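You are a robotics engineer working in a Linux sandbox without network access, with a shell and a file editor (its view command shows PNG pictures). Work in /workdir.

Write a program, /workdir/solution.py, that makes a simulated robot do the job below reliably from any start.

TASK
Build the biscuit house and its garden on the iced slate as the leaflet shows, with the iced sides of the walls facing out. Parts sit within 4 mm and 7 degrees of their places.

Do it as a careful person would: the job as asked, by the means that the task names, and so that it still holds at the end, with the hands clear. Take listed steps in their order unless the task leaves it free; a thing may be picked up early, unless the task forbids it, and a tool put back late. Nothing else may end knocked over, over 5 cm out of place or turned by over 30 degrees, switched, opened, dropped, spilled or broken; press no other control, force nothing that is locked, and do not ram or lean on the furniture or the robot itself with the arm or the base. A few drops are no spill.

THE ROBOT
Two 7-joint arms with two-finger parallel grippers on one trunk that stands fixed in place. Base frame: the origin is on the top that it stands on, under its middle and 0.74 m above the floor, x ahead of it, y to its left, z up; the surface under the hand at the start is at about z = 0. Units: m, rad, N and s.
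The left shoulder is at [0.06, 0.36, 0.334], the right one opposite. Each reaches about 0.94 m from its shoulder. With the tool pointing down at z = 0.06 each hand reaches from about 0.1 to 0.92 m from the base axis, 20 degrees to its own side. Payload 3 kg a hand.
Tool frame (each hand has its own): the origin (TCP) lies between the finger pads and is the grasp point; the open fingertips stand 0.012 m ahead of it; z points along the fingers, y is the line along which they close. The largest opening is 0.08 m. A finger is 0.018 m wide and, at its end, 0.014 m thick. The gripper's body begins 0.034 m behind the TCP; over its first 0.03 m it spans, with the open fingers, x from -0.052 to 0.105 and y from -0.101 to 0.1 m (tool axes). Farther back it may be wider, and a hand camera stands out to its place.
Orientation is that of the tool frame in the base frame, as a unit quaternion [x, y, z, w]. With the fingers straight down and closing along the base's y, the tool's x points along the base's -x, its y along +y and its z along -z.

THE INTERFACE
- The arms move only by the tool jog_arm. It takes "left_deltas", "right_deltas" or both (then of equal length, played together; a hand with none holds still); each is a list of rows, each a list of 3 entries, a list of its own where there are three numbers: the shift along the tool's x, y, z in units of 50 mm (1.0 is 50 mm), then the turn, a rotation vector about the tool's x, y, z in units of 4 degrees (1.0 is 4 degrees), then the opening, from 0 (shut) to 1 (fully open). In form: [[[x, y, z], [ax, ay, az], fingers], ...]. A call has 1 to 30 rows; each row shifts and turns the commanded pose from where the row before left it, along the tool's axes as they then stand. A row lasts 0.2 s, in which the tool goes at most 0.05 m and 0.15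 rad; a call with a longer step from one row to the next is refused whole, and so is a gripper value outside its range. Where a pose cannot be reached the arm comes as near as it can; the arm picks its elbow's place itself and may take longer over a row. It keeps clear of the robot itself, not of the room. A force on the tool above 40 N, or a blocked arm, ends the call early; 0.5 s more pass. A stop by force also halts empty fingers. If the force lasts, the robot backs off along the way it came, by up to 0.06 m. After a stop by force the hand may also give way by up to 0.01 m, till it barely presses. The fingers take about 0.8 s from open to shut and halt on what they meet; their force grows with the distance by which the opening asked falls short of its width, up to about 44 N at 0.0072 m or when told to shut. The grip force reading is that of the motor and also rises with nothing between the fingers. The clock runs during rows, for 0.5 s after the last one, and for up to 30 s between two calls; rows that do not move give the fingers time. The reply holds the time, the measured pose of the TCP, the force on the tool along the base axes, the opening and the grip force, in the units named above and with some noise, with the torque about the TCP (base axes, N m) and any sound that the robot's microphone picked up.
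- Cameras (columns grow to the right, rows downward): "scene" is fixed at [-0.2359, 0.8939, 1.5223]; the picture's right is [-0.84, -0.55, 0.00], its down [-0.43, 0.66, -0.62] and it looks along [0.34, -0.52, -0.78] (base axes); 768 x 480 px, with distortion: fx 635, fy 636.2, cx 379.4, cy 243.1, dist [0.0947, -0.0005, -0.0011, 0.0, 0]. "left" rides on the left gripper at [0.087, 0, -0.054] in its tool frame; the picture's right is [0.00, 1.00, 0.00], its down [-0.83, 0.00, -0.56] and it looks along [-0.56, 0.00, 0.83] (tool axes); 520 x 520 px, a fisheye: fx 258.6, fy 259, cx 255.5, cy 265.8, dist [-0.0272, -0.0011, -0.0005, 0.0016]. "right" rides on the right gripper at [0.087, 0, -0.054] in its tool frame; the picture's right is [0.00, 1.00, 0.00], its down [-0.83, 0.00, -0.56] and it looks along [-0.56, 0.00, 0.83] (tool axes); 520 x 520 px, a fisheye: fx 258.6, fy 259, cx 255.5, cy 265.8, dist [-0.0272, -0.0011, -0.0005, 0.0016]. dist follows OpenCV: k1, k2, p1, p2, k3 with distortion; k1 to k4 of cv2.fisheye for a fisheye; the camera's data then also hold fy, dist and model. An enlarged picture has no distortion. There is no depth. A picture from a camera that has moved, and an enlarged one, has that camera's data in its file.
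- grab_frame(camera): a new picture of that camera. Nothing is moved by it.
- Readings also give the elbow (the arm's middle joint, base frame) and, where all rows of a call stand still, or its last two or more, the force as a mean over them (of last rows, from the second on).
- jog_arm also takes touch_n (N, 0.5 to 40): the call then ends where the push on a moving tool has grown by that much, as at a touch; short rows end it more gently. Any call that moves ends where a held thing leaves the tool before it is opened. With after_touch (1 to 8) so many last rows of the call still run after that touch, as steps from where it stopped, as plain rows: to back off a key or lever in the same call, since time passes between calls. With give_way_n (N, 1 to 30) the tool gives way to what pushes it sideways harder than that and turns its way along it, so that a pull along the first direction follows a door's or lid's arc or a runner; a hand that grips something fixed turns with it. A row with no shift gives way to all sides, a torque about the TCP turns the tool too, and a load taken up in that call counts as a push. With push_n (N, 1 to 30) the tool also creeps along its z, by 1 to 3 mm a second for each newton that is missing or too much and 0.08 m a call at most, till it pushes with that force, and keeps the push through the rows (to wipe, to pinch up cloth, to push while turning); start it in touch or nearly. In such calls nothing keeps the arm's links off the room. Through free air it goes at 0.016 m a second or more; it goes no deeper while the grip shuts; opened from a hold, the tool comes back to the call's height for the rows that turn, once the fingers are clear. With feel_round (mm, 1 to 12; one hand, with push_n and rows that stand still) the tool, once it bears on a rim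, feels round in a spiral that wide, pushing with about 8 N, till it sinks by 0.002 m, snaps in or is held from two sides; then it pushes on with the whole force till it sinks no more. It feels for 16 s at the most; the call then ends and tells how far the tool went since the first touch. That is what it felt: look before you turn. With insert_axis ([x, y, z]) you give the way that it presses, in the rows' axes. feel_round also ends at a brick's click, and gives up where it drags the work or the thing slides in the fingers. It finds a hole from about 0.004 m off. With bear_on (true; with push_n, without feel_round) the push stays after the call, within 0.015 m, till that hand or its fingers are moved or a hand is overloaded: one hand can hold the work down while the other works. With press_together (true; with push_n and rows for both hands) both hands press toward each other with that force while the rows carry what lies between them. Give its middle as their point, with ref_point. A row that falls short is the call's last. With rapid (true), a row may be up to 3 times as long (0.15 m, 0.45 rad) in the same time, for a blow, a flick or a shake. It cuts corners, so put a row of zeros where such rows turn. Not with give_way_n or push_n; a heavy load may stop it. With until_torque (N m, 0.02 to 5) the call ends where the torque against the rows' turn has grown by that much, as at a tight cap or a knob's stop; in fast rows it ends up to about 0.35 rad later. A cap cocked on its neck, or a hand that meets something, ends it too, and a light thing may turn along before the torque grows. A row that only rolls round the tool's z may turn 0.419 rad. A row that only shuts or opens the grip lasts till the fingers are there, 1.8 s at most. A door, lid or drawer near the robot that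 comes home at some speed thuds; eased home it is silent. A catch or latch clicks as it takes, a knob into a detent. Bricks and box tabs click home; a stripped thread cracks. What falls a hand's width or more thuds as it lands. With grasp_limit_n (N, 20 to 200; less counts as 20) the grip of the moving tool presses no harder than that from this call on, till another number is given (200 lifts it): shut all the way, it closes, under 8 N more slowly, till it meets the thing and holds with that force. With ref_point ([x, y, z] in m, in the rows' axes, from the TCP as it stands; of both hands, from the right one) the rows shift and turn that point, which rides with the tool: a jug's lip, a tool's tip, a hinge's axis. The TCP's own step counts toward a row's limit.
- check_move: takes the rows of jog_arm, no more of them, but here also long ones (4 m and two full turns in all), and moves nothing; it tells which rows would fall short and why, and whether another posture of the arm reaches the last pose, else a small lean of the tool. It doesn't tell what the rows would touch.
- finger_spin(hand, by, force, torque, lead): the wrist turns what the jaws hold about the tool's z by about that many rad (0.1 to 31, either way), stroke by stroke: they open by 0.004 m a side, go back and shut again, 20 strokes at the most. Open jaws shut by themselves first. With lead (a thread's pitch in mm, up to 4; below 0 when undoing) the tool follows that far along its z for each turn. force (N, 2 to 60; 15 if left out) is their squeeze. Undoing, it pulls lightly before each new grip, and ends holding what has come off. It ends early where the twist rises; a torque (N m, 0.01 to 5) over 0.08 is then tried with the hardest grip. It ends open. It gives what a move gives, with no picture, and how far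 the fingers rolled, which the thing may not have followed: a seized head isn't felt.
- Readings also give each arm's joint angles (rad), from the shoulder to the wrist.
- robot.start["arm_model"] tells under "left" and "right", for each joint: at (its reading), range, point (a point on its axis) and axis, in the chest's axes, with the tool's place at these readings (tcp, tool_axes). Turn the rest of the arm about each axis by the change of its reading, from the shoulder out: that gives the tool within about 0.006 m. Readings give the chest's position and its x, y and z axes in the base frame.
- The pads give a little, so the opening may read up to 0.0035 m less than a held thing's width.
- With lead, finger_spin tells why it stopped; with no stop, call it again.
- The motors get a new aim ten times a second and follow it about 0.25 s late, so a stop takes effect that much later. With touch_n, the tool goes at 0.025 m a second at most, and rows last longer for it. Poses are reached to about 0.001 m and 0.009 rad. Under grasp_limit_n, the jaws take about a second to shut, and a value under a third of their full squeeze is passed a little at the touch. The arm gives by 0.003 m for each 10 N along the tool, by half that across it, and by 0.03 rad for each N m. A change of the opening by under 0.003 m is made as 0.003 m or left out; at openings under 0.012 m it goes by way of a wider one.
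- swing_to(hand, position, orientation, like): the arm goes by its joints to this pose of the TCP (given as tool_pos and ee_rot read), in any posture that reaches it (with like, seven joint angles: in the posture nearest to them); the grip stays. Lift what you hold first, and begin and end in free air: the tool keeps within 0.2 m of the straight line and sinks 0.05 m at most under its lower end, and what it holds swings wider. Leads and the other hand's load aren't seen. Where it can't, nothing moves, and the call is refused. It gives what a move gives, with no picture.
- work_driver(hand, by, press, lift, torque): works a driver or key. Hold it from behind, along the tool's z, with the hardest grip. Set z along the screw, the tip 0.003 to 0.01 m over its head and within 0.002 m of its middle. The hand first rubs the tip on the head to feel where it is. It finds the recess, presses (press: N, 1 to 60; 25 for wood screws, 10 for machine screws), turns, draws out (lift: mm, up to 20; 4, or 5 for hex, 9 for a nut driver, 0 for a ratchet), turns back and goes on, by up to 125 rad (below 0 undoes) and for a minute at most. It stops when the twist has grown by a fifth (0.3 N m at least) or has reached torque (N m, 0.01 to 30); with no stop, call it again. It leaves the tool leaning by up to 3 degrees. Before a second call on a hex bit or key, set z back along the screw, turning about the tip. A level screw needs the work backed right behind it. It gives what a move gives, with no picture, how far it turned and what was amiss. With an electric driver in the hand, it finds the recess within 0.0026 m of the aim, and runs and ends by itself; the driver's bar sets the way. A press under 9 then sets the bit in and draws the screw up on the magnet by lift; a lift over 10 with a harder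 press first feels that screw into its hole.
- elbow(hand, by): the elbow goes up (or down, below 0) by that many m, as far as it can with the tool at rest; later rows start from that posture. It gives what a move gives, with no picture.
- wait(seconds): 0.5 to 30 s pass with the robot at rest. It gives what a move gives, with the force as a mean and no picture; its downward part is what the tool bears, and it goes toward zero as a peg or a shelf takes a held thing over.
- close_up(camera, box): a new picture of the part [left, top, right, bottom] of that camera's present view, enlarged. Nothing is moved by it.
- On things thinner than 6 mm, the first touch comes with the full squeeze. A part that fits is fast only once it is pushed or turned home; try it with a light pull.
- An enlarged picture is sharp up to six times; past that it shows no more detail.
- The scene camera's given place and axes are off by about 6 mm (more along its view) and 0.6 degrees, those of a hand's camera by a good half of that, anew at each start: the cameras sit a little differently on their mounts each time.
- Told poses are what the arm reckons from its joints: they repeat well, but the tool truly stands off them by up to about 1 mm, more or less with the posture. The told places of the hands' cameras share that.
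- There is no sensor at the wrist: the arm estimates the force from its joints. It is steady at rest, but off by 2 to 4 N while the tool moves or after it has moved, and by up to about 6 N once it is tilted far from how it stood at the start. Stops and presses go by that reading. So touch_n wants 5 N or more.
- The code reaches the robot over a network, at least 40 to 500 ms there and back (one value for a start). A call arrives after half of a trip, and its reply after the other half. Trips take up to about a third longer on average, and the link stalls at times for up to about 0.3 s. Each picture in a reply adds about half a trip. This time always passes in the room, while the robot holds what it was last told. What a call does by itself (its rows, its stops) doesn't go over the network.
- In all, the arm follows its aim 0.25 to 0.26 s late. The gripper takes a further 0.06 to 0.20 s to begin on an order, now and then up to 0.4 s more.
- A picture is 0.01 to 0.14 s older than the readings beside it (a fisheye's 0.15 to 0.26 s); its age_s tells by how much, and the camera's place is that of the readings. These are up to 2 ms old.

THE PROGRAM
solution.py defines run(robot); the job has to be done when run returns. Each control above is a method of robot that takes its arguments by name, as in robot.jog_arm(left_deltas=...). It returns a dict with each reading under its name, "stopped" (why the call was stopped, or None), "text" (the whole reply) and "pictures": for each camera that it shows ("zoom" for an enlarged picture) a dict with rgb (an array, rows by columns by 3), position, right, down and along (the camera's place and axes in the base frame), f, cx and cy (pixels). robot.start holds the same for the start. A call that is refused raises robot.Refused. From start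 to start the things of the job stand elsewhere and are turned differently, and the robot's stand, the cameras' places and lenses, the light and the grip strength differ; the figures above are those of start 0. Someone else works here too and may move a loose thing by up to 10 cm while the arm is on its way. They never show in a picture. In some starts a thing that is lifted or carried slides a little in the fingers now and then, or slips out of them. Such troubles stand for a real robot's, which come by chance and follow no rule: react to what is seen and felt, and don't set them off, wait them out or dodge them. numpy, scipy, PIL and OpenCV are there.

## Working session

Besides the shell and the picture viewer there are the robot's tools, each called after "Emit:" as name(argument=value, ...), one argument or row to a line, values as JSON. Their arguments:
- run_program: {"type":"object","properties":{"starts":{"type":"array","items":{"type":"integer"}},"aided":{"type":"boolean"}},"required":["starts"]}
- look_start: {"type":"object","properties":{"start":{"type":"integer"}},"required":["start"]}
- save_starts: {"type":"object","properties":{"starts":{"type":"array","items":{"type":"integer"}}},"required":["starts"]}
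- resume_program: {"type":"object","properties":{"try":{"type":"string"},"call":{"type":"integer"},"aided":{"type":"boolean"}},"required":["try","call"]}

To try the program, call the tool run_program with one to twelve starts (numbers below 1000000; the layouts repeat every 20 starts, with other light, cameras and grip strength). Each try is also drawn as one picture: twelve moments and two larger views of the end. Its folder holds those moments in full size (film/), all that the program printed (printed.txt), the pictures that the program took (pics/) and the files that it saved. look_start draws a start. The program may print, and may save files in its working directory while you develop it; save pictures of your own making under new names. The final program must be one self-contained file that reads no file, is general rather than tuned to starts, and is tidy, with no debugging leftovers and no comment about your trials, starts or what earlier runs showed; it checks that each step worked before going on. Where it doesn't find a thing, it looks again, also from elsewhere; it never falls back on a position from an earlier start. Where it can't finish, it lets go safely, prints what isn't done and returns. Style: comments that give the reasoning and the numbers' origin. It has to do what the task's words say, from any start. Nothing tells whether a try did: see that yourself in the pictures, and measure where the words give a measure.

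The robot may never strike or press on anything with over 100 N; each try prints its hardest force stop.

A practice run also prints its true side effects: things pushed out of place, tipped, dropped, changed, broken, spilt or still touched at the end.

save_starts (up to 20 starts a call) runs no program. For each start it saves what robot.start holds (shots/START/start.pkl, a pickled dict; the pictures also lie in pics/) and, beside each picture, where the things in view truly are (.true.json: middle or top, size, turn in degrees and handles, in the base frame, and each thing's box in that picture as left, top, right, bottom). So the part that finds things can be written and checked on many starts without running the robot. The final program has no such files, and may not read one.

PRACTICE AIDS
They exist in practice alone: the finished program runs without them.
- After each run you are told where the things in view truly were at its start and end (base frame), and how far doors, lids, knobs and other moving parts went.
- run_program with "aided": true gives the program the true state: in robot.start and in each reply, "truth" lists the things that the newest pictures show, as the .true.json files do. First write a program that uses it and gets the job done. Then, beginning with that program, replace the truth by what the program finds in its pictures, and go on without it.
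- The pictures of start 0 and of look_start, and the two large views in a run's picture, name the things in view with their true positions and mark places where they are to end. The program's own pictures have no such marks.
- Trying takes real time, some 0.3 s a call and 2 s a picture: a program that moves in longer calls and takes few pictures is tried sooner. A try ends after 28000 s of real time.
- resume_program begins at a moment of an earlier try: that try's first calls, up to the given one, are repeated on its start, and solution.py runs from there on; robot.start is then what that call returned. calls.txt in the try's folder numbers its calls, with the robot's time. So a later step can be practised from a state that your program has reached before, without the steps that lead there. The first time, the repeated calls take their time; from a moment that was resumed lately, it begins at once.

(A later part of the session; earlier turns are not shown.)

```bash
cd /workdir; cat src/a_head.py src/b_shapes.py
```

```text
"""Builds the biscuit house and its garden on the iced slate, in the leaflet's order.

The hand cameras are first calibrated on the slate. Every part is then found by its colour,
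measured by fitting its outline, taken with a grasp that suits both its rack and its place,
measured again in the fingers together with the slate, and lowered under a force guard.
Lengths are in m, angles in rad, poses are 4x4 matrices in the base frame.
"""
import functools
import itertools
import math
from math import pi, radians

import cv2
import numpy as np
from numpy.linalg import inv, norm
from scipy.ndimage import maximum_filter1d
from scipy.optimize import least_squares
from scipy.spatial.transform import Rotation

HANDS = ("left", "right")
OTHER = {"left": "right", "right": "left"}
X, Y, Z = np.eye(3)


class Trouble(Exception):
    """A step did not work; the caller looks again and retries, or gives the part up."""


def note(*words):
    pass


keep = show = note


# ---------------------------------------------------------------- poses

def shift(x=0.0, y=0.0, z=0.0):
    T = np.eye(4)
    T[:3, 3] = x, y, z
    return T


def turn(rotvec):
    T = np.eye(4)
    T[:3, :3] = Rotation.from_rotvec(rotvec).as_matrix()
    return T


def planar(x, y, z, yaw=0.0):
    return shift(x, y, z) @ turn(yaw * Z)


def raised(pose, height):
    return shift(z=height) @ pose


def apply(T, points):
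    return np.asarray(points, float) @ T[:3, :3].T + T[:3, 3]


def rotvec_of(T):
    return Rotation.from_matrix(T[:3, :3]).as_rotvec()


def yaw_of(T):
    return math.atan2(T[1, 0], T[0, 0])


def unit(v):
    return v / (norm(v, axis=-1, keepdims=True) + 1e-12)


def tool_down(heading, lean=0.0):
    """Fingers down, the camera looking along `heading`; a lean above 0 tips the wrist that way."""
    return turn(heading * Z) @ turn((pi + lean) * Y)


def nudge(six):
    """The pose for a shift (first three numbers) and a rotation vector (last three)."""
    return shift(*six[:3]) @ turn(six[3:])


def blend(A, B, share):
    """The pose that lies so far on the straight way from A to B."""
    T = A @ turn(share * rotvec_of(inv(A) @ B))
    T[:3, 3] += share * (B[:3, 3] - A[:3, 3])
    return T


def apart(A, B):
    """Distance and angle between two poses."""
    return norm(A[:3, 3] - B[:3, 3]), norm(rotvec_of(inv(A) @ B))


# ---------------------------------------------------------------- solids, for clearance and sight

class Solids:
    """Boxes and upright cylinders: a pose, half sizes and a flag for round ones each."""

    def __init__(self, poses=(), halves=(), rounds=()):
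        self.poses = np.reshape(poses, (-1, 4, 4))
        self.halves = np.reshape(halves, (-1, 3))
        self.rounds = np.array(rounds, bool)

    def __add__(self, other):
        return Solids(np.r_[self.poses, other.poses], np.r_[self.halves, other.halves],
                      np.r_[self.rounds, other.rounds])

    def at(self, T):
        return Solids(T @ self.poses, self.halves, self.rounds)

    def only(self, keep):
        return Solids(self.poses[keep], self.halves[keep], self.rounds[keep])

    def near(self, point, reach):
        return self.only(self.distances(point[None])[:, 0] < reach)

    def beyond(self, point, reach):
        return self.only(self.distances(point[None])[:, 0] >= reach)

    def _local(self, points):
        return (points - self.poses[:, None, :3, 3]) @ self.poses[:, :3, :3]

    def distances(self, points):
        """Signed distance of every point (columns) from every solid (rows)."""
        local = np.abs(self._local(points))
        local[self.rounds, :, 0] = np.hypot(local[self.rounds, :, 0], local[self.rounds, :, 1])
        local[self.rounds, :, 1] = 0
        over = local - self.halves[:, None]
        x, y, z = over[..., 0], over[..., 1], over[..., 2]
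        out = np.sqrt(np.maximum(x, 0) ** 2 + np.maximum(y, 0) ** 2 + np.maximum(z, 0) ** 2)
        return out + np.minimum(np.maximum(np.maximum(x, y), z), 0)

    def distance(self, points):
        flat = np.reshape(points, (-1, 3))
        return self.distances(flat).min(0, initial=1.0).reshape(np.shape(points)[:-1])

    def hide(self, eye, points, grow=0.001):
        """Which points are hidden from the eye (slab test; the last 2 mm of a ray don't count)."""
        start = self._local(eye[None])
        step = self._local(points - 0.002 * unit(points - eye)) - start + 1e-12
        half = self.halves[:, None] + grow
        a, b = (-half - start) / step, (half - start) / step
        enter, leave = np.minimum(a, b).max(2), np.maximum(a, b).min(2)
        return ((enter < leave) & (enter < 1) & (leave > 0)).any(0)

    def skin(self, spacing):
        """Points all over the solids' faces."""
        out = []
        for T, half, is_round in zip(self.poses, self.halves, self.rounds):
            axes = [np.linspace(-1, 1, int(2 * h / spacing) + 2) for h in half]
            grid = np.stack(np.meshgrid(*axes), -1).reshape(-1, 3)
            grid = grid[np.abs(grid).max(1) > 0.999]
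            if is_round:
                grid[:, :2] /= np.maximum(norm(grid[:, :2], axis=1, keepdims=True), 1)
            out.append(apply(T, grid * half))
        return np.concatenate(out)


def box(x, y, z, is_round=False):
    """A box from its ranges; a single number r stands for -r to r."""
    spans = np.array([(-s, s) if np.isscalar(s) else sorted(s) for s in (x, y, z)], float)
    return Solids([shift(*spans.mean(1))], [np.diff(spans)[:, 0] / 2], [is_round])


def post(radius, z):
    return box(radius, radius, z, True)


def union(solids):
    return sum(solids, Solids())


# The hand in its tool frame, measured on one hand with the other's camera. It lies within the
# robot's data (body from 0.034 behind the TCP, x -0.052 to 0.105, y +-0.101).
PALM = box(0.024, 0.101, (-0.034, -0.055)) + box(0.031, 0.102, (-0.055, -0.100))
HAND_BODY = union([
    PALM,
    box((-0.053, -0.024), 0.019, (-0.042, -0.084)),                             # box on its back
    box((0.074, 0.110), 0.016, (-0.046, -0.084)),                               # camera
    box((0.030, 0.075), 0.010, (-0.066, -0.100)),                               # camera stalk
    box(0.046, 0.095, (-0.100, -0.150))])                                       # flange
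PAD_MIDDLE, PAD_END = 0.0035, 0.012     # the pads run from -0.005 to 0.012 along the tool
MAX_GAP = 0.08


def fingers(gap):
    """Both fingers: a pad 16 mm thick, then a shank that slants outwards."""
    steps = [(0.009, 0.0, 0.016, (-0.005, PAD_END)), (0.010, 0.008, 0.022, (-0.014, -0.005)),
             (0.011, 0.011, 0.027, (-0.034, -0.014))]
    return union(box(x, (side * (gap / 2 + a), side * (gap / 2 + b)), z)
                 for side in (1, -1) for x, a, b, z in steps)


BODY_SKIN = HAND_BODY.skin(0.009)
COARSE_BODY_SKIN = HAND_BODY.skin(0.035)


# ---------------------------------------------------------------- the parts

class Mesh:
    """Lofts (stacks of anticlockwise rings) with points along their edges, to predict outlines."""

    def __init__(self, lofts, spacing=0.002):
        self.faces = []
        for rings in map(np.array, lofts):
            self.faces += [rings[0][::-1], rings[-1]]
            for low, high in zip(rings, rings[1:]):
                self.faces += [np.array([low[i - 1], low[i], high[i], high[i - 1]])
                               for i in range(len(low))]
        edges = {}
        for face in self.faces:
            normal = unit(np.cross(face, np.roll(face, -1, 0)).sum(0))
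            for a, b in zip(face, np.roll(face, -1, 0)):
                edges.setdefault(tuple(sorted([tuple(a), tuple(b)])), []).append(normal)
        rows = []
        for (a, b), normals in edges.items():
            a, b = np.array(a), np.array(b)
            n = max(1, round(norm(b - a) / spacing))
            rows += [[a + (b - a) * (i + 0.5) / n, unit(b - a), *normals] for i in range(n)]
        self.points, self.tangents, self.normals_a, self.normals_b = np.swapaxes(rows, 0, 1)


def lathe(profile, section=(1.0,) * 24):
    """Rings for (radius, height) pairs; `section` scales the radius round the circle."""
    angles = np.arange(len(section)) * 2 * pi / len(section)
    ring = np.c_[np.cos(angles) * section, np.sin(angles) * section, 0 * angles]
    return [r * ring + z * Z for r, z in profile]


def slab(right_half, thickness):
    """An upright biscuit from the right half of its outline (x, z)."""
    outline = list(right_half) + [(-x, z) for x, z in reversed(right_half) if x > 0]
    return [[(x, y, z) for x, z in outline] for y in (thickness / 2, -thickness / 2)]


class Kind:
    """What is known of one sort of part. Its frame has the origin under its middle and z up;
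    the icing of a wall or gable is on its -y side.

    grips: (heading, point between the pads, width there, cost). turns: the angles about its z that
    leave it looking the same. leans: those of the tool, in degrees, that suit it. rack: what holds
    it on its board, at the height `rest`; a part without one may lie about anywhere.
    """

    def __init__(self, name, colours, lofts, solids, grips, turns, leans, rack=None, rest=0.010):
        self.name, self.colours, self.mesh, self.solids = name, colours, Mesh(lofts), solids
        self.grips, self.turns, self.leans = grips, turns, np.radians(leans)
        self.is_loose, self.is_round = rack is None, len(turns) > 6
        self.rack, self.rest = rack or Solids(), rest
        self.skin = solids.skin(0.012)
        self.middle = (self.mesh.points.max(0) + self.mesh.points.min(0)) / 2
        self.radius = norm(self.mesh.points - self.middle, axis=1).max()
        # It is looked for near its top, where neighbours hide least of it.
        self.slice = 0.008 if self.is_loose else 0.8 * self.mesh.points[:, 2].max()


def around(n):
    return np.arange(n) * 2 * pi / n


def grips(headings, height, width, x=0.0, cost=0.0):
    return [(h, np.array([x, 0.0, height]), width, cost + 10 * abs(x)) for h in headings]


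def rails(half_length):
    return box(half_length, 0.009, (0, 0.008))


# All sizes below were read off close-ups from several sides, to about 0.3 mm.
ROOF_PITCH = radians(35)
GABLE_OUTLINE = [(0.050, 0), (0.050, 0.036), (0.065, 0.0445), (0.0695, 0.051), (0.0655, 0.0545),
                 (0.0605, 0.048), (0.003, 0.088)]
GABLE_SOLIDS = union([box(0.050, 0.003, (0, 0.055)), box(0.0695, 0.003, (0.040, 0.0545))] + [
    box((0, side * 0.069), 0.003, (-0.030, 0)).at(shift(z=0.089) @ turn(side * ROOF_PITCH * Y))
    for side in (1, -1)])
FENCE_OUTLINE = [(0.025, 0)] + [(0.025 - 0.00625 * i, 0.032 if i % 2 else 0.027) for i in range(5)]
STAR_SECTION = (1.0, 0.925, 0.832, 0.795, 0.832, 0.925) * 6     # every 10 degrees, a point on +x
STAR_THICKNESS = 0.011
TIP_SECTION = (1.0, 0.88) * 8
ALONG_X = turn(pi / 2 * Y)
WIDE_LEANS, SMALL_LEANS = range(-30, 60, 10), range(-30, 40, 10)


def gable(name):
    return Kind(name, "biscuit", [slab(GABLE_OUTLINE, 0.006)], GABLE_SOLIDS,
                grips(around(2), 0.078, 0.006), [0.0], SMALL_LEANS, rails(0.03))


def star(name, radius):
    # It is best taken across two valleys, where flat pads centre it; else it may turn in the grip.
    askew = [a for i, a in enumerate(around(24)) if i % 4]
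    return Kind(name, "green", [lathe([(radius, 0), (radius, STAR_THICKNESS)], STAR_SECTION)],
                post(0.92 * radius, (0, STAR_THICKNESS)),
                grips(around(6), 0.0105, 1.73 * radius) + grips(askew, 0.0105, 1.97 * radius, cost=2.0),
                around(6), WIDE_LEANS)


DOOR_GABLE, WINDOW_GABLE = gable("door gable"), gable("round window gable")
WALL = Kind("wall", "biscuit", [slab([(0.046, 0), (0.046, 0.052)], 0.006)], box(0.046, 0.003, (0, 0.052)),
            grips(around(2), 0.046, 0.006), [0.0], SMALL_LEANS, rails(0.03))
ROOF = Kind("roof", "chocolate",
            [[[(0.035, -0.066, z), (0.035, 0.066, z), (-0.035, 0.066, z), (-0.035, -0.066, z)]
              for z in (0, 0.006)]],
            box(0.035, 0.066, (0, 0.006)) + post(0.009, (0.006, 0.026)),
            grips(around(8), 0.017, 0.018), around(2), (-30, -15, 0, 15, 30),
            box(0.035, 0.066, (-0.008, 0)), rest=0.018)
ROLL = Kind("wafer roll", "wafer",
            [[apply(shift(z=0.007) @ ALONG_X, r) for r in lathe([(0.007, -0.06), (0.007, 0.06)])]],
            post(0.007, (-0.06, 0.06)).at(shift(z=0.007) @ ALONG_X),
            [g for x in (0, -0.015, 0.015) for g in grips(around(2), 0.012, 0.014, x)], around(2), WIDE_LEANS,
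            union(box(0.004, 0.013, (-0.007, 0.005)).at(shift(x)) for x in (-0.04, 0.04)), rest=0.017)
STICK = Kind("chocolate stick", "chocolate", [lathe([(0.004, 0), (0.004, 0.071), (0.003, 0.072)])],
             post(0.004, (0, 0.072)), grips(around(12), 0.058, 0.008), around(12), SMALL_LEANS,
             post(0.011, (0, 0.015)))
STARS = [star("large star", 0.0285), star("medium star", 0.0235), star("small star", 0.0185),
         star("tiny star", 0.0135)]
TIP = Kind("meringue tip", "meringue",
           [lathe([(0.0103, 0), (0.0103, 0.016)], TIP_SECTION), lathe([(0.0095, 0.0161), (0.001, 0.033)])],
           post(0.010, (0, 0.020)) + post(0.006, (0.020, 0.033)),
           grips(around(16), 0.0105, 0.020), around(16), WIDE_LEANS)
SNOWMAN = Kind("snowman", "sugar red chocolate",
               [lathe([(0.0135, 0), (0.0135, 0.018), (0.011, 0.023), (0.010, 0.026), (0.010, 0.0365),
                       (0.0078, 0.040), (0.007, 0.0401), (0.006, 0.048)])],
               post(0.0135, (0, 0.024)) + post(0.010, (0.024, 0.040)) + post(0.007, (0.040, 0.048)),
               grips(around(12), 0.035, 0.020), around(12), WIDE_LEANS)
# A fence is taken by its ends: across its faces the palm would reach over the roof.
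FENCE = Kind("fence", "wafer", [slab(FENCE_OUTLINE, 0.006)], box(0.025, 0.003, (0, 0.032)),
             grips((pi / 2, -pi / 2), 0.0235, 0.050), around(2), range(-35, 40, 5), rails(0.018))

# The slate's frame: origin under its middle, x along its long side, the fences on its -y side.
SLATE_HALF, SLATE_TOP = (0.130, 0.100), 0.012
ICING_HALF, ICING_TOP = (0.125, 0.095), 0.015
HOUSE, FLOOR_HALF, RAIL_TOP = (-0.042, 0.026), (0.0428, 0.0463), 0.025
SOCKET, SOCKET_TOP, SOCKET_BORE = (0.090, 0.030), 0.028, 0.00435
RING, RING_TOP = (0.085, -0.062), 0.021
FENCE_SLOTS, FENCE_SLOT_HALF, FENCE_RAIL_TOP = [(-0.088, -0.080), (0.004, -0.080)], (0.0253, 0.0032), 0.023
SLATE_SOLIDS = union([box(*SLATE_HALF, (0, ICING_TOP)),
                      box(0.056, 0.059, (ICING_TOP, RAIL_TOP)).at(shift(*HOUSE)),
                      post(0.011, (ICING_TOP, SOCKET_TOP)).at(shift(*SOCKET)),
                      post(0.019, (ICING_TOP, RING_TOP)).at(shift(*RING))]
                     + [box(0.031, 0.009, (ICING_TOP, FENCE_RAIL_TOP)).at(shift(*s)) for s in FENCE_SLOTS])
BOARD_HALF, BOARD_TOP = (0.140, 0.130), 0.010


HOVER = 0.012       # a held part is measured so far above the mouth of its place
STICK_TOP = ICING_TOP + 0.072


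class Place:
    """Where a part belongs on the slate, and its way there: it is measured at the first pose,
    lined up 3 mm over the mouth, which lies `depth` above its seat, and let go `drop` above that."""

    def __init__(self, kind, pose, depth, drop=0.0003):
        self.kind, self.pose, self.part = kind, pose, None
        self.way = [raised(pose, height) for height in (depth + HOVER, depth + 0.003, drop)]
        self.is_slot = abs(pose[2, 3] - ICING_TOP) < 1e-6


def wall_place(house, side):
    # A wall has only 0.5 mm of play between the gables, whose edges are 60 mm high there. So it
    # goes down between them askew, which leaves 3 mm, and is straightened over its groove.
    place = Place(WALL, house @ planar(side * 0.0466, 0, 0, side * pi / 2), RAIL_TOP - ICING_TOP)
    askew = house @ planar(side * 0.028, 0, 0, side * pi / 2 + radians(23))
    place.way[:1] = [raised(askew, 0.095), raised(askew, 0.020)]
    return place


def roof_place(house, side):
    # A roof's lower edge rests in the corner of the gables' hooks, which are 8 mm high. It comes
    # down 3 mm uphill of them, and is let go 1 mm from them and 1 mm above the gables.
    slope = house @ shift(side * 0.0605, 0, 0.048) @ turn(side * ROOF_PITCH * Y)
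    place = Place(ROOF, slope @ shift(-side * 0.035), 0)
    place.way = [place.pose @ shift(-side * uphill, 0, above)
                 for uphill, above in ((0.003, 0.018), (0.003, 0.004), (0.001, 0.001))]
    return place


def tree_place(kind, level):
    # The palm, 48 mm above a held star's underside, must stay 4 mm over the stick's top:
    # the lowest stars slide down the rest by themselves.
    seat = SOCKET_TOP + level * STAR_THICKNESS
    return Place(kind, shift(*SOCKET, seat), STICK_TOP - seat, max(0.0007, STICK_TOP - 0.044 - seat))


def leaflet():
    """The places in the order of the leaflet's steps 2 to 10 (step 1 is the slate itself)."""
    house, groove = shift(*HOUSE, ICING_TOP), RAIL_TOP - ICING_TOP
    return [[Place(WINDOW_GABLE, house @ planar(0, 0.0501, 0, pi), groove),
             Place(DOOR_GABLE, house @ planar(0, -0.0501, 0), groove)],
            [wall_place(house, side) for side in (1, -1)],
            [roof_place(house, side) for side in (1, -1)],
            # The roll lies in the notch between the roofs; the fingertips must stay above them.
            [Place(ROLL, house @ planar(0, 0, 0.0888, pi / 2), 0.005, 0.0025)],
            [Place(STICK, shift(*SOCKET, ICING_TOP), SOCKET_TOP - ICING_TOP)],
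            *([tree_place(kind, level)] for level, kind in enumerate(STARS + [TIP])),
            [Place(FENCE, shift(*slot, ICING_TOP), FENCE_RAIL_TOP - ICING_TOP) for slot in FENCE_SLOTS]
            + [Place(SNOWMAN, shift(*RING, ICING_TOP), RING_TOP - ICING_TOP)]]
```

```bash
cd /workdir; cat src/c_kin.py src/d_view.py src/e_arm.py
```

```text
# ---------------------------------------------------------------- the arms' kinematics

# Link vectors with all joints at zero, from robot.start["arm_model"]; the left arm counts its
# joints 1, 3, 5 and 7 the other way round.
UPPER_ARM, FOREARM, WRIST = np.array([[0.0825, 0, 0.316], [-0.0825, 0, 0.384], [-0.088, 0, 0.207]])
SENSE = {"left": np.array([-1, 1, -1, 1, -1, 1, -1.0]), "right": np.ones(7)}
# Spheres round the links: (frame, x, y, z, radius). Frames: 0 base, 1 shoulder, 2 upper arm,
# 3 elbow, 4 forearm (from the wrist), 5 wrist.
LINK_SPHERES = np.array([
    (0, 0, 0, -0.28, 0.085), (0, -0.07, 0, -0.28, 0.08), (0, 0, 0, -0.18, 0.065), (0, 0, 0, -0.09, 0.072),
    (1, 0, 0.07, 0, 0.06), (1, 0, -0.07, 0, 0.06),
    (2, 0, 0, 0.09, 0.07), (2, 0, 0, 0.17, 0.063), (2, 0.02, 0, 0.25, 0.065),
    (3, 0, 0.055, 0, 0.058), (3, 0, -0.055, 0, 0.058),
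    (4, 0, 0, -0.29, 0.062), (4, 0, 0, -0.21, 0.062), (4, 0, 0.035, -0.11, 0.06), (4, 0, -0.035, -0.11, 0.06),
    (4, 0, 0.07, 0, 0.055), (4, 0, -0.07, 0, 0.055),
    (5, 0, 0, 0, 0.056), (5, -0.088, 0, -0.02, 0.052), (5, -0.088, 0, 0.05, 0.048)])
RADII = LINK_SPHERES[:, 4]
TRUNK_LINKS, FOREARM_LINKS, WRIST_LINKS, MOVING_LINKS = slice(0, 9), slice(11, 13), slice(15, 20), slice(6, 20)
# The robot's camera mast between the arms: its clamp, its pole and its head.
MAST = union([box((-0.06, 0.08), 0.05, (0, 0.11)), post(0.03, (0, 0.9)).at(shift(-0.015)),
              box(0.12, 0.12, (0.82, 1.1))])


def spin(axis, angles):
    return Rotation.from_rotvec(np.reshape(angles, (-1, 1)) * axis).as_matrix()


class Kinematics:
    def __init__(self, hand, start):
        model = start["arm_model"][hand]
        self.sense = SENSE[hand]
        self.low, self.high = np.transpose(model["range"])
        self.shoulder = np.add(model["point"][0], start["chest position"])

    def forward(self, joints):
        """Tool poses and the centres of the link spheres, for one posture in each row."""
        q = (np.atleast_2d(joints) * self.sense).T
        R1 = spin(Z, q[0])
        R3 = R1 @ spin(Y, q[1]) @ spin(Z, q[2])
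        R4 = R3 @ spin(Y, q[3])
        R5 = R4 @ spin(Z, q[4])
        R6 = R5 @ spin(Y, q[5])
        elbow = self.shoulder + R3 @ UPPER_ARM
        wrist = elbow + R4 @ FOREARM
        tools = np.tile(np.eye(4), (len(R1), 1, 1))
        tools[:, :3, :3], tools[:, :3, 3] = R6 @ spin(Z, q[6]), wrist + R6 @ WRIST
        frames = [(spin(Z, 0 * q[0]), self.shoulder), (R1, self.shoulder), (R3, self.shoulder),
                  (R3, elbow), (R5, wrist), (R6, wrist)]
        spheres = [frames[int(s[0])][0] @ s[1:4] + frames[int(s[0])][1] for s in LINK_SPHERES]
        return tools, np.stack(spheres, 1)

    def postures(self, T, steps=140):
        """All postures that reach T. With joint 7 sampled, the other six follow in closed form:
        the wrist's distance gives joint 4, its direction in the hand 5 and 6, the rest 1 to 3."""
        q7 = np.linspace(self.low[6], self.high[6], steps) * self.sense[6]
        R6 = T[:3, :3] @ spin(Z, -q7)
        wrist = T[:3, 3] - R6 @ WRIST - self.shoulder
        cosine = ((wrist ** 2).sum(1) - UPPER_ARM @ UPPER_ARM - FOREARM @ FOREARM) \
            / (2 * norm(UPPER_ARM) * norm(FOREARM))
        q4 = np.arccos(np.clip(cosine, -1, 1)) + math.atan2(UPPER_ARM[0], UPPER_ARM[2]) \
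            - math.atan2(FOREARM[0], FOREARM[2])
        in_forearm = -(UPPER_ARM @ spin(Y, q4) + FOREARM)
        in_hand = -np.einsum("ni,nij->nj", wrist, R6)
        sine = -in_hand[:, 1] / in_forearm[:, 0]
        solvable = (np.abs(cosine) < 1) & (np.abs(sine) < 1)
        first = np.arcsin(np.clip(sine, -1, 1))
        found = []
        for q5 in (first, np.copysign(pi, first) - first):
            q6 = np.arctan2(in_forearm[:, 0] * np.cos(q5), in_forearm[:, 2]) \
                - np.arctan2(in_hand[:, 0], in_hand[:, 2])
            q6 = (q6 + pi / 2) % (2 * pi) - pi / 2
            R3 = R6 @ spin(Y, -q6) @ spin(Z, -q5) @ spin(Y, -q4)
            for s in (1, -1):
                found.append(np.stack([np.arctan2(s * R3[:, 1, 2], s * R3[:, 0, 2]),
                                       s * np.arccos(np.clip(R3[:, 2, 2], -1, 1)),
                                       np.arctan2(s * R3[:, 2, 1], -s * R3[:, 2, 0]),
                                       q4, q5, q6, q7], 1)[solvable])
        found = np.concatenate(found) * self.sense
        return found[self.slack(found) > 0]

    def slack(self, joints):
        """How far each posture is from the nearest joint stop."""
        return np.minimum(joints - self.low, self.high - joints).min(-1)

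    def self_clearance(self, tools, spheres):
        """How far hand and wrist stay from the same arm's column, upper arm and forearm."""
        skin = COARSE_BODY_SKIN @ np.swapaxes(tools[:, :3, :3], 1, 2) + tools[:, None, :3, 3]
        return np.min([gap_between(skin, 0.0, spheres[:, TRUNK_LINKS], RADII[TRUNK_LINKS]),
                       gap_between(skin, 0.0, spheres[:, FOREARM_LINKS], RADII[FOREARM_LINKS]),
                       gap_between(spheres[:, WRIST_LINKS], RADII[WRIST_LINKS, None],
                                   spheres[:, TRUNK_LINKS], RADII[TRUNK_LINKS])], 0)


def gap_between(a, radii_a, b, radii_b):
    """The least gap between two sets of spheres, for each posture."""
    square = (a ** 2).sum(-1)[..., None] + (b ** 2).sum(-1)[..., None, :] - 2 * a @ np.swapaxes(b, -1, -2)
    return (np.sqrt(np.maximum(square, 0)) - radii_a - radii_b).min((-1, -2))


# ---------------------------------------------------------------- pictures

IMAGE_CIRCLE = 270      # px; the fisheye's picture is black beyond about 285
FISHEYE_OFFSET = (-0.4, -0.13)      # px; by this much it differs from its own enlargements

# Colours with the icing taken as white: log(R/G), log(G/B) and log(G), then the spread of each.
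# They were measured on the parts and the bench under several lights, and hardly differ between those.
COLOURS = {"biscuit": ((0.44, 0.49, -0.8), (0.06, 0.08, 0.5)),
           "wafer": ((0.22, 0.47, -0.4), (0.05, 0.05, 0.4)),
           "chocolate": ((0.28, 0.14, -1.4), (0.085, 0.095, 0.35)),
           "green": ((-0.22, 0.67, -0.7), (0.08, 0.16, 0.6)),
           "meringue": ((0.08, 0.53, -0.4), (0.04, 0.09, 0.5)),
           "sugar": ((0.02, 0.04, -0.3), (0.07, 0.06, 0.45)),
           "red": ((1.0, -0.02, -1.2), (0.3, 0.12, 0.6)),
           "board": ((0.155, 0.28, -0.5), (0.035, 0.04, 0.5)),
           "table": ((0.24, 0.33, -0.6), (0.035, 0.045, 0.5))}


class Lens:
    """A hand camera's projection: the fisheye, or the plain pinhole of an enlarged picture."""

    def __init__(self, picture):
        self.focal = np.array([picture["f"], picture.get("fy", picture["f"])])
        self.centre = np.array([picture["cx"], picture["cy"]])
        self.size = np.array(picture["rgb"].shape[1::-1])
        self.bend = None
        if picture.get("model") == "fisheye":
            self.bend = np.r_[picture["dist"][::-1], 1]
            self.centre += FISHEYE_OFFSET

    def project(self, local):
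        if self.bend is None:
            return self.centre + self.focal * local[..., :2] / np.maximum(local[..., 2:], 1e-3)
        side = norm(local[..., :2], axis=-1, keepdims=True) + 1e-12
        angle = np.arctan2(side, local[..., 2:])
        return self.centre + self.focal * local[..., :2] * angle * np.polyval(self.bend, angle ** 2) / side

    def rays(self, pixels):
        flat = (pixels - self.centre) / self.focal
        if self.bend is None:
            return unit(np.concatenate([flat, np.ones_like(flat[..., :1])], -1))
        angle = bent = norm(flat, axis=-1, keepdims=True)
        for _ in range(5):
            angle = bent / np.polyval(self.bend, angle ** 2)
        return np.concatenate([unit(flat) * np.sin(angle), np.cos(angle)], -1)

    def covers(self, pixels, margin=2):
        inside = ((pixels > margin) & (pixels < self.size - 1 - margin)).all(-1)
        return inside if self.bend is None else inside & (norm(pixels - self.centre, axis=-1) < IMAGE_CIRCLE)


def camera_pose(picture):
    T = shift(*picture["position"])
    T[:3, :3] = Rotation.from_matrix(np.c_[picture["right"], picture["down"], picture["along"]]).as_matrix()
    return T


def sample(image, pixels):
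    """The image at these pixels, interpolated. (OpenCV takes 32767 points a row at most.)"""
    flat = np.float32(pixels).reshape(-1, 2)
    rows = np.resize(flat, (len(flat) // 4096 + 1, 4096, 2))
    values = cv2.remap(image, rows, None, cv2.INTER_LINEAR, borderMode=cv2.BORDER_REPLICATE)
    return values.reshape(-1, *image.shape[2:])[:len(flat)].reshape(pixels.shape[:-1] + image.shape[2:])


class View:
    """A picture with its camera, and the robot's own bodies as they stood when it was taken."""

    def __init__(self, picture, eye, robot_bodies):
        self.rgb, self.lens, self.eye, self.robot_bodies = picture["rgb"], Lens(picture), eye, robot_bodies
        self.told = camera_pose(picture)
        self.tool = self.told @ inv(eye.mount)

    @property
    def camera(self):
        return self.told @ self.eye.correction

    @property
    def position(self):
        return self.camera[:3, 3]

    def open_pixels(self):
        """1 where the picture shows the room, 0 where the robot is in the way."""
        coarse = np.stack(np.meshgrid(*(np.arange(2.5, n, 6) for n in self.lens.size)), -1)
        rays = self.lens.rays(coarse.reshape(-1, 2)) @ self.camera[:3, :3].T
        ends = self.position + rays * np.minimum(1, self.position[2] / np.maximum(-rays[:, 2:], 1e-3))
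        hidden = self.robot_bodies.hide(self.position, ends, 0.002).reshape(coarse.shape[:2])
        return np.float32(np.kron(~hidden, np.ones((6, 6))))

    def colour_odds(self):
        """For each colour, how likely each pixel is to be of it rather than of any other."""
        smooth = cv2.GaussianBlur(np.float32(self.rgb), (0, 0), 0.7)
        r, g, b = cv2.split(np.log((smooth + 2) / self.eye.white))
        tints = cv2.merge([r - g, g - b, g])
        burnt = smooth[..., [0, 1, 1]] > 249       # there the true numbers may be any amount higher
        density = {}
        for name, (mean, spread) in COLOURS.items():
            off = (tints - np.float32(mean)) / np.float32(spread)
            off[burnt & (off < 0)] *= 0.3
            density[name] = np.exp(-0.5 * np.einsum("ijk,ijk->ij", off, off)) / np.float32(np.prod(spread))
        total = sum(density.values()) + 15      # the rest: a colour that is none of these
        yellow = density["wafer"] + density["meringue"]
        for name in ("wafer", "meringue"):      # only their red tells these two apart
            density[name] = np.where(burnt[..., 0], yellow, density[name])
        return {name: np.uint8(255 * d / total) for name, d in density.items()}

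    def likeness(self, colours):
        return sum(np.float32(self.colour_odds[name]) for name in colours.split()) / 255

    def project(self, points):
        camera = self.camera
        return self.lens.project((points - camera[:3, 3]) @ camera[:3, :3])

    def is_open(self, pixels):
        return self.lens.covers(pixels) & (sample(self.open_pixels, pixels) > 0.5)

    def pixel_size(self, point):
        """What one pixel measures at that point."""
        return norm(point - self.position) / self.lens.focal[0]

    def sees(self, points, solids=Solids()):
        return self.lens.covers(self.project(points)) & ~(self.robot_bodies + solids).hide(self.position, points)


class Eye:
    """A hand camera: where it is said to sit on the tool, and what calibration adds to that."""

    def __init__(self, picture, tool):
        self.lens, self.mount = Lens(picture), inv(tool) @ camera_pose(picture)
        self.correction = np.eye(4)
        self.white = np.ones(3, np.float32)

    def box_round(self, points, tool):
        """The square of the fisheye's picture that holds these points; 90 px is the sharpest."""
        pixels = self.lens.project(apply(inv(tool @ self.mount @ self.correction), points))
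        low, high = pixels.min(0), pixels.max(0)
        half = np.clip((high - low).max() / 2 + 4, 45, self.lens.size.min() / 2)
        middle = np.clip((low + high) / 2, half, self.lens.size - half)
        return [int(v) for v in np.r_[middle - half, middle + half]]

# ---------------------------------------------------------------- the robot's controls

ROW_SHIFT, ROW_TURN = 0.05, radians(4)      # the units of jog_arm's rows
FAST, SLOW, CREEP = 0.03, 0.004, 0.001      # m per row of 0.2 s
GUARD = 7.0         # N; the force reading wanders by up to 4 N while the arm moves
GRIP_FORCE = 20     # N; the gentlest grip there is, as everything here is food


class Arm:
    """One arm's state and its moves. Moves are made relative to the measured pose, which takes
    out the offset of about 1 mm between the commanded pose and the reached one."""

    def __init__(self, hand, robot, arms):
        self.hand, self.robot, self.arms = hand, robot, arms
        self.kinematics = Kinematics(hand, robot.start)
        self.side = np.sign(self.kinematics.shoulder[1])
        self.read(robot.start)
        self.eye = Eye(robot.start["pictures"][hand], self.pose)
        self.opening = self.gap
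        self.load = None        # the part in the fingers
        self.grasp = None       # the tool's pose in that part's frame
        self.held_gap = None    # what the fingers read when they took it

    @property
    def other(self):
        return self.arms[OTHER[self.hand]]

    def read(self, reply):
        if self.hand + "_tool_pos" in reply:
            self.pose = shift(*reply[self.hand + "_tool_pos"])
            self.pose[:3, :3] = Rotation.from_quat(reply[self.hand + "_ee_rot"]).as_matrix()
            self.joints = np.array(reply[self.hand + "_joint angles"], float)
            self.gap = float(reply[self.hand + "_finger_gap"])

    def call(self, control, **arguments):
        reply = getattr(self.robot, control)(**arguments)
        for arm in self.arms.values():
            arm.read(reply)
        return reply

    def bodies(self, joints=None):
        """Hand and links as solids; a link's sphere becomes a cube a little smaller than it."""
        tools, spheres = self.kinematics.forward(self.joints if joints is None else joints)
        links = Solids([shift(*c) for c in spheres[0]], np.outer(0.9 * RADII, np.ones(3)), 0 * RADII)
        return (HAND_BODY + fingers(self.gap)).at(tools[0]) + links

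    def rows(self, poses, pace):
        """Rows along straight pieces through these poses; a turn counts with a lever of 0.1 m."""
        rows, last = [], self.pose
        for start, end in zip([self.pose] + poses, poses):
            length, angle = apart(start, end)
            count = math.ceil(max(length / pace, angle / min(10 * pace, 0.14), 1e-6))
            for i in range(1, count + 1):
                pose = blend(start, end, i / count)
                step, last = inv(last) @ pose, pose
                rows.append([(step[:3, 3] / ROW_SHIFT).tolist(), (rotvec_of(step) / ROW_TURN).tolist(),
                             self.opening / MAX_GAP])
        return rows

    def can_reach(self, *poses):
        rows = self.rows(list(poses), FAST)[:30]
        return "fall short" not in self.call("check_move", **{self.hand + "_deltas": rows})["text"]

    def move(self, *poses, pace=FAST, guard=None):
        """Goes through the poses; tells whether it got to the last one without being stopped."""
        rows = self.rows(list(poses), pace)
        options = {"touch_n": guard} if guard else {}
        for first in range(0, len(rows), 30):
            reply = self.call("jog_arm", **{self.hand + "_deltas": rows[first:first + 30]}, **options)
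            if reply["stopped"]:
                note("stopped", self.hand, reply["stopped"], np.round(self.pose[:3, 3] - poses[-1][:3, 3], 4))
                return False
        length, angle = apart(self.pose, poses[-1])
        return length < 0.006 and angle < radians(3)

    def settle(self, pose, within=0.0003):
        """Removes what is left of the error; the joints stick and slip by about 0.3 mm."""
        for _ in range(4):
            length, angle = apart(self.pose, pose)
            if length < within and angle < radians(0.25):
                break
            self.move(pose, pace=SLOW)

    def feel_in(self):
        """Presses a jammed part down in a spiral of 2 mm, until it finds its slot and is home."""
        still = [[0, 0, 0], [0, 0, 0], self.opening / MAX_GAP]
        reply = self.call("jog_arm", **{self.hand + "_deltas": [still] * 2}, push_n=6, feel_round=2,
                          insert_axis=(-self.pose[2, :3]).tolist())
        note("  felt", reply["text"].splitlines()[-2:])

    def swing(self, joints):
        """Goes to a posture by the joints; tells whether it arrived."""
        pose, before = self.kinematics.forward(joints)[0][0], self.joints
        try:
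            reply = self.call("swing_to", hand=self.hand, position=pose[:3, 3].tolist(), like=joints.tolist(),
                              orientation=Rotation.from_matrix(pose[:3, :3]).as_quat().tolist())
        except self.robot.Refused as refusal:
            note("refused", refusal)
            return False
        if reply["stopped"]:
            back = np.clip(before - self.joints, -0.08, 0.08)
            self.move(self.kinematics.forward(self.joints + back)[0][0])
        return apart(self.pose, pose)[0] < 0.01

    def rest(self):
        """After a swing the arm still creeps by up to 1 mm for half a second."""
        self.call("wait", seconds=0.5)

    def set_fingers(self, opening):
        self.opening = float(np.clip(opening, 0, MAX_GAP))
        still = [[0, 0, 0], [0, 0, 0], self.opening / MAX_GAP]
        self.call("jog_arm", **{self.hand + "_deltas": [still] * 4}, grasp_limit_n=GRIP_FORCE)

    def open_wide(self):
        """Takes the fingers out of the middle of the camera's picture."""
        if self.opening < MAX_GAP:
            self.set_fingers(MAX_GAP)

    def snap(self, points=None):
        """A picture, enlarged to these points unless they fill most of the fisheye anyway."""
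        box = None if points is None else self.eye.box_round(points, self.pose)
        if box is None or box[2] - box[0] > 360:
            picture = self.call("grab_frame", camera=self.hand)["pictures"][self.hand]
        else:
            picture = self.call("close_up", camera=self.hand, box=box)["pictures"]["zoom"]
        own_hand = (PALM + fingers(self.gap)).at(self.pose)
        return View(picture, self.eye, own_hand + self.bodies().beyond(self.pose[:3, 3], 0.25) + MAST
                    + self.other.bodies())
```

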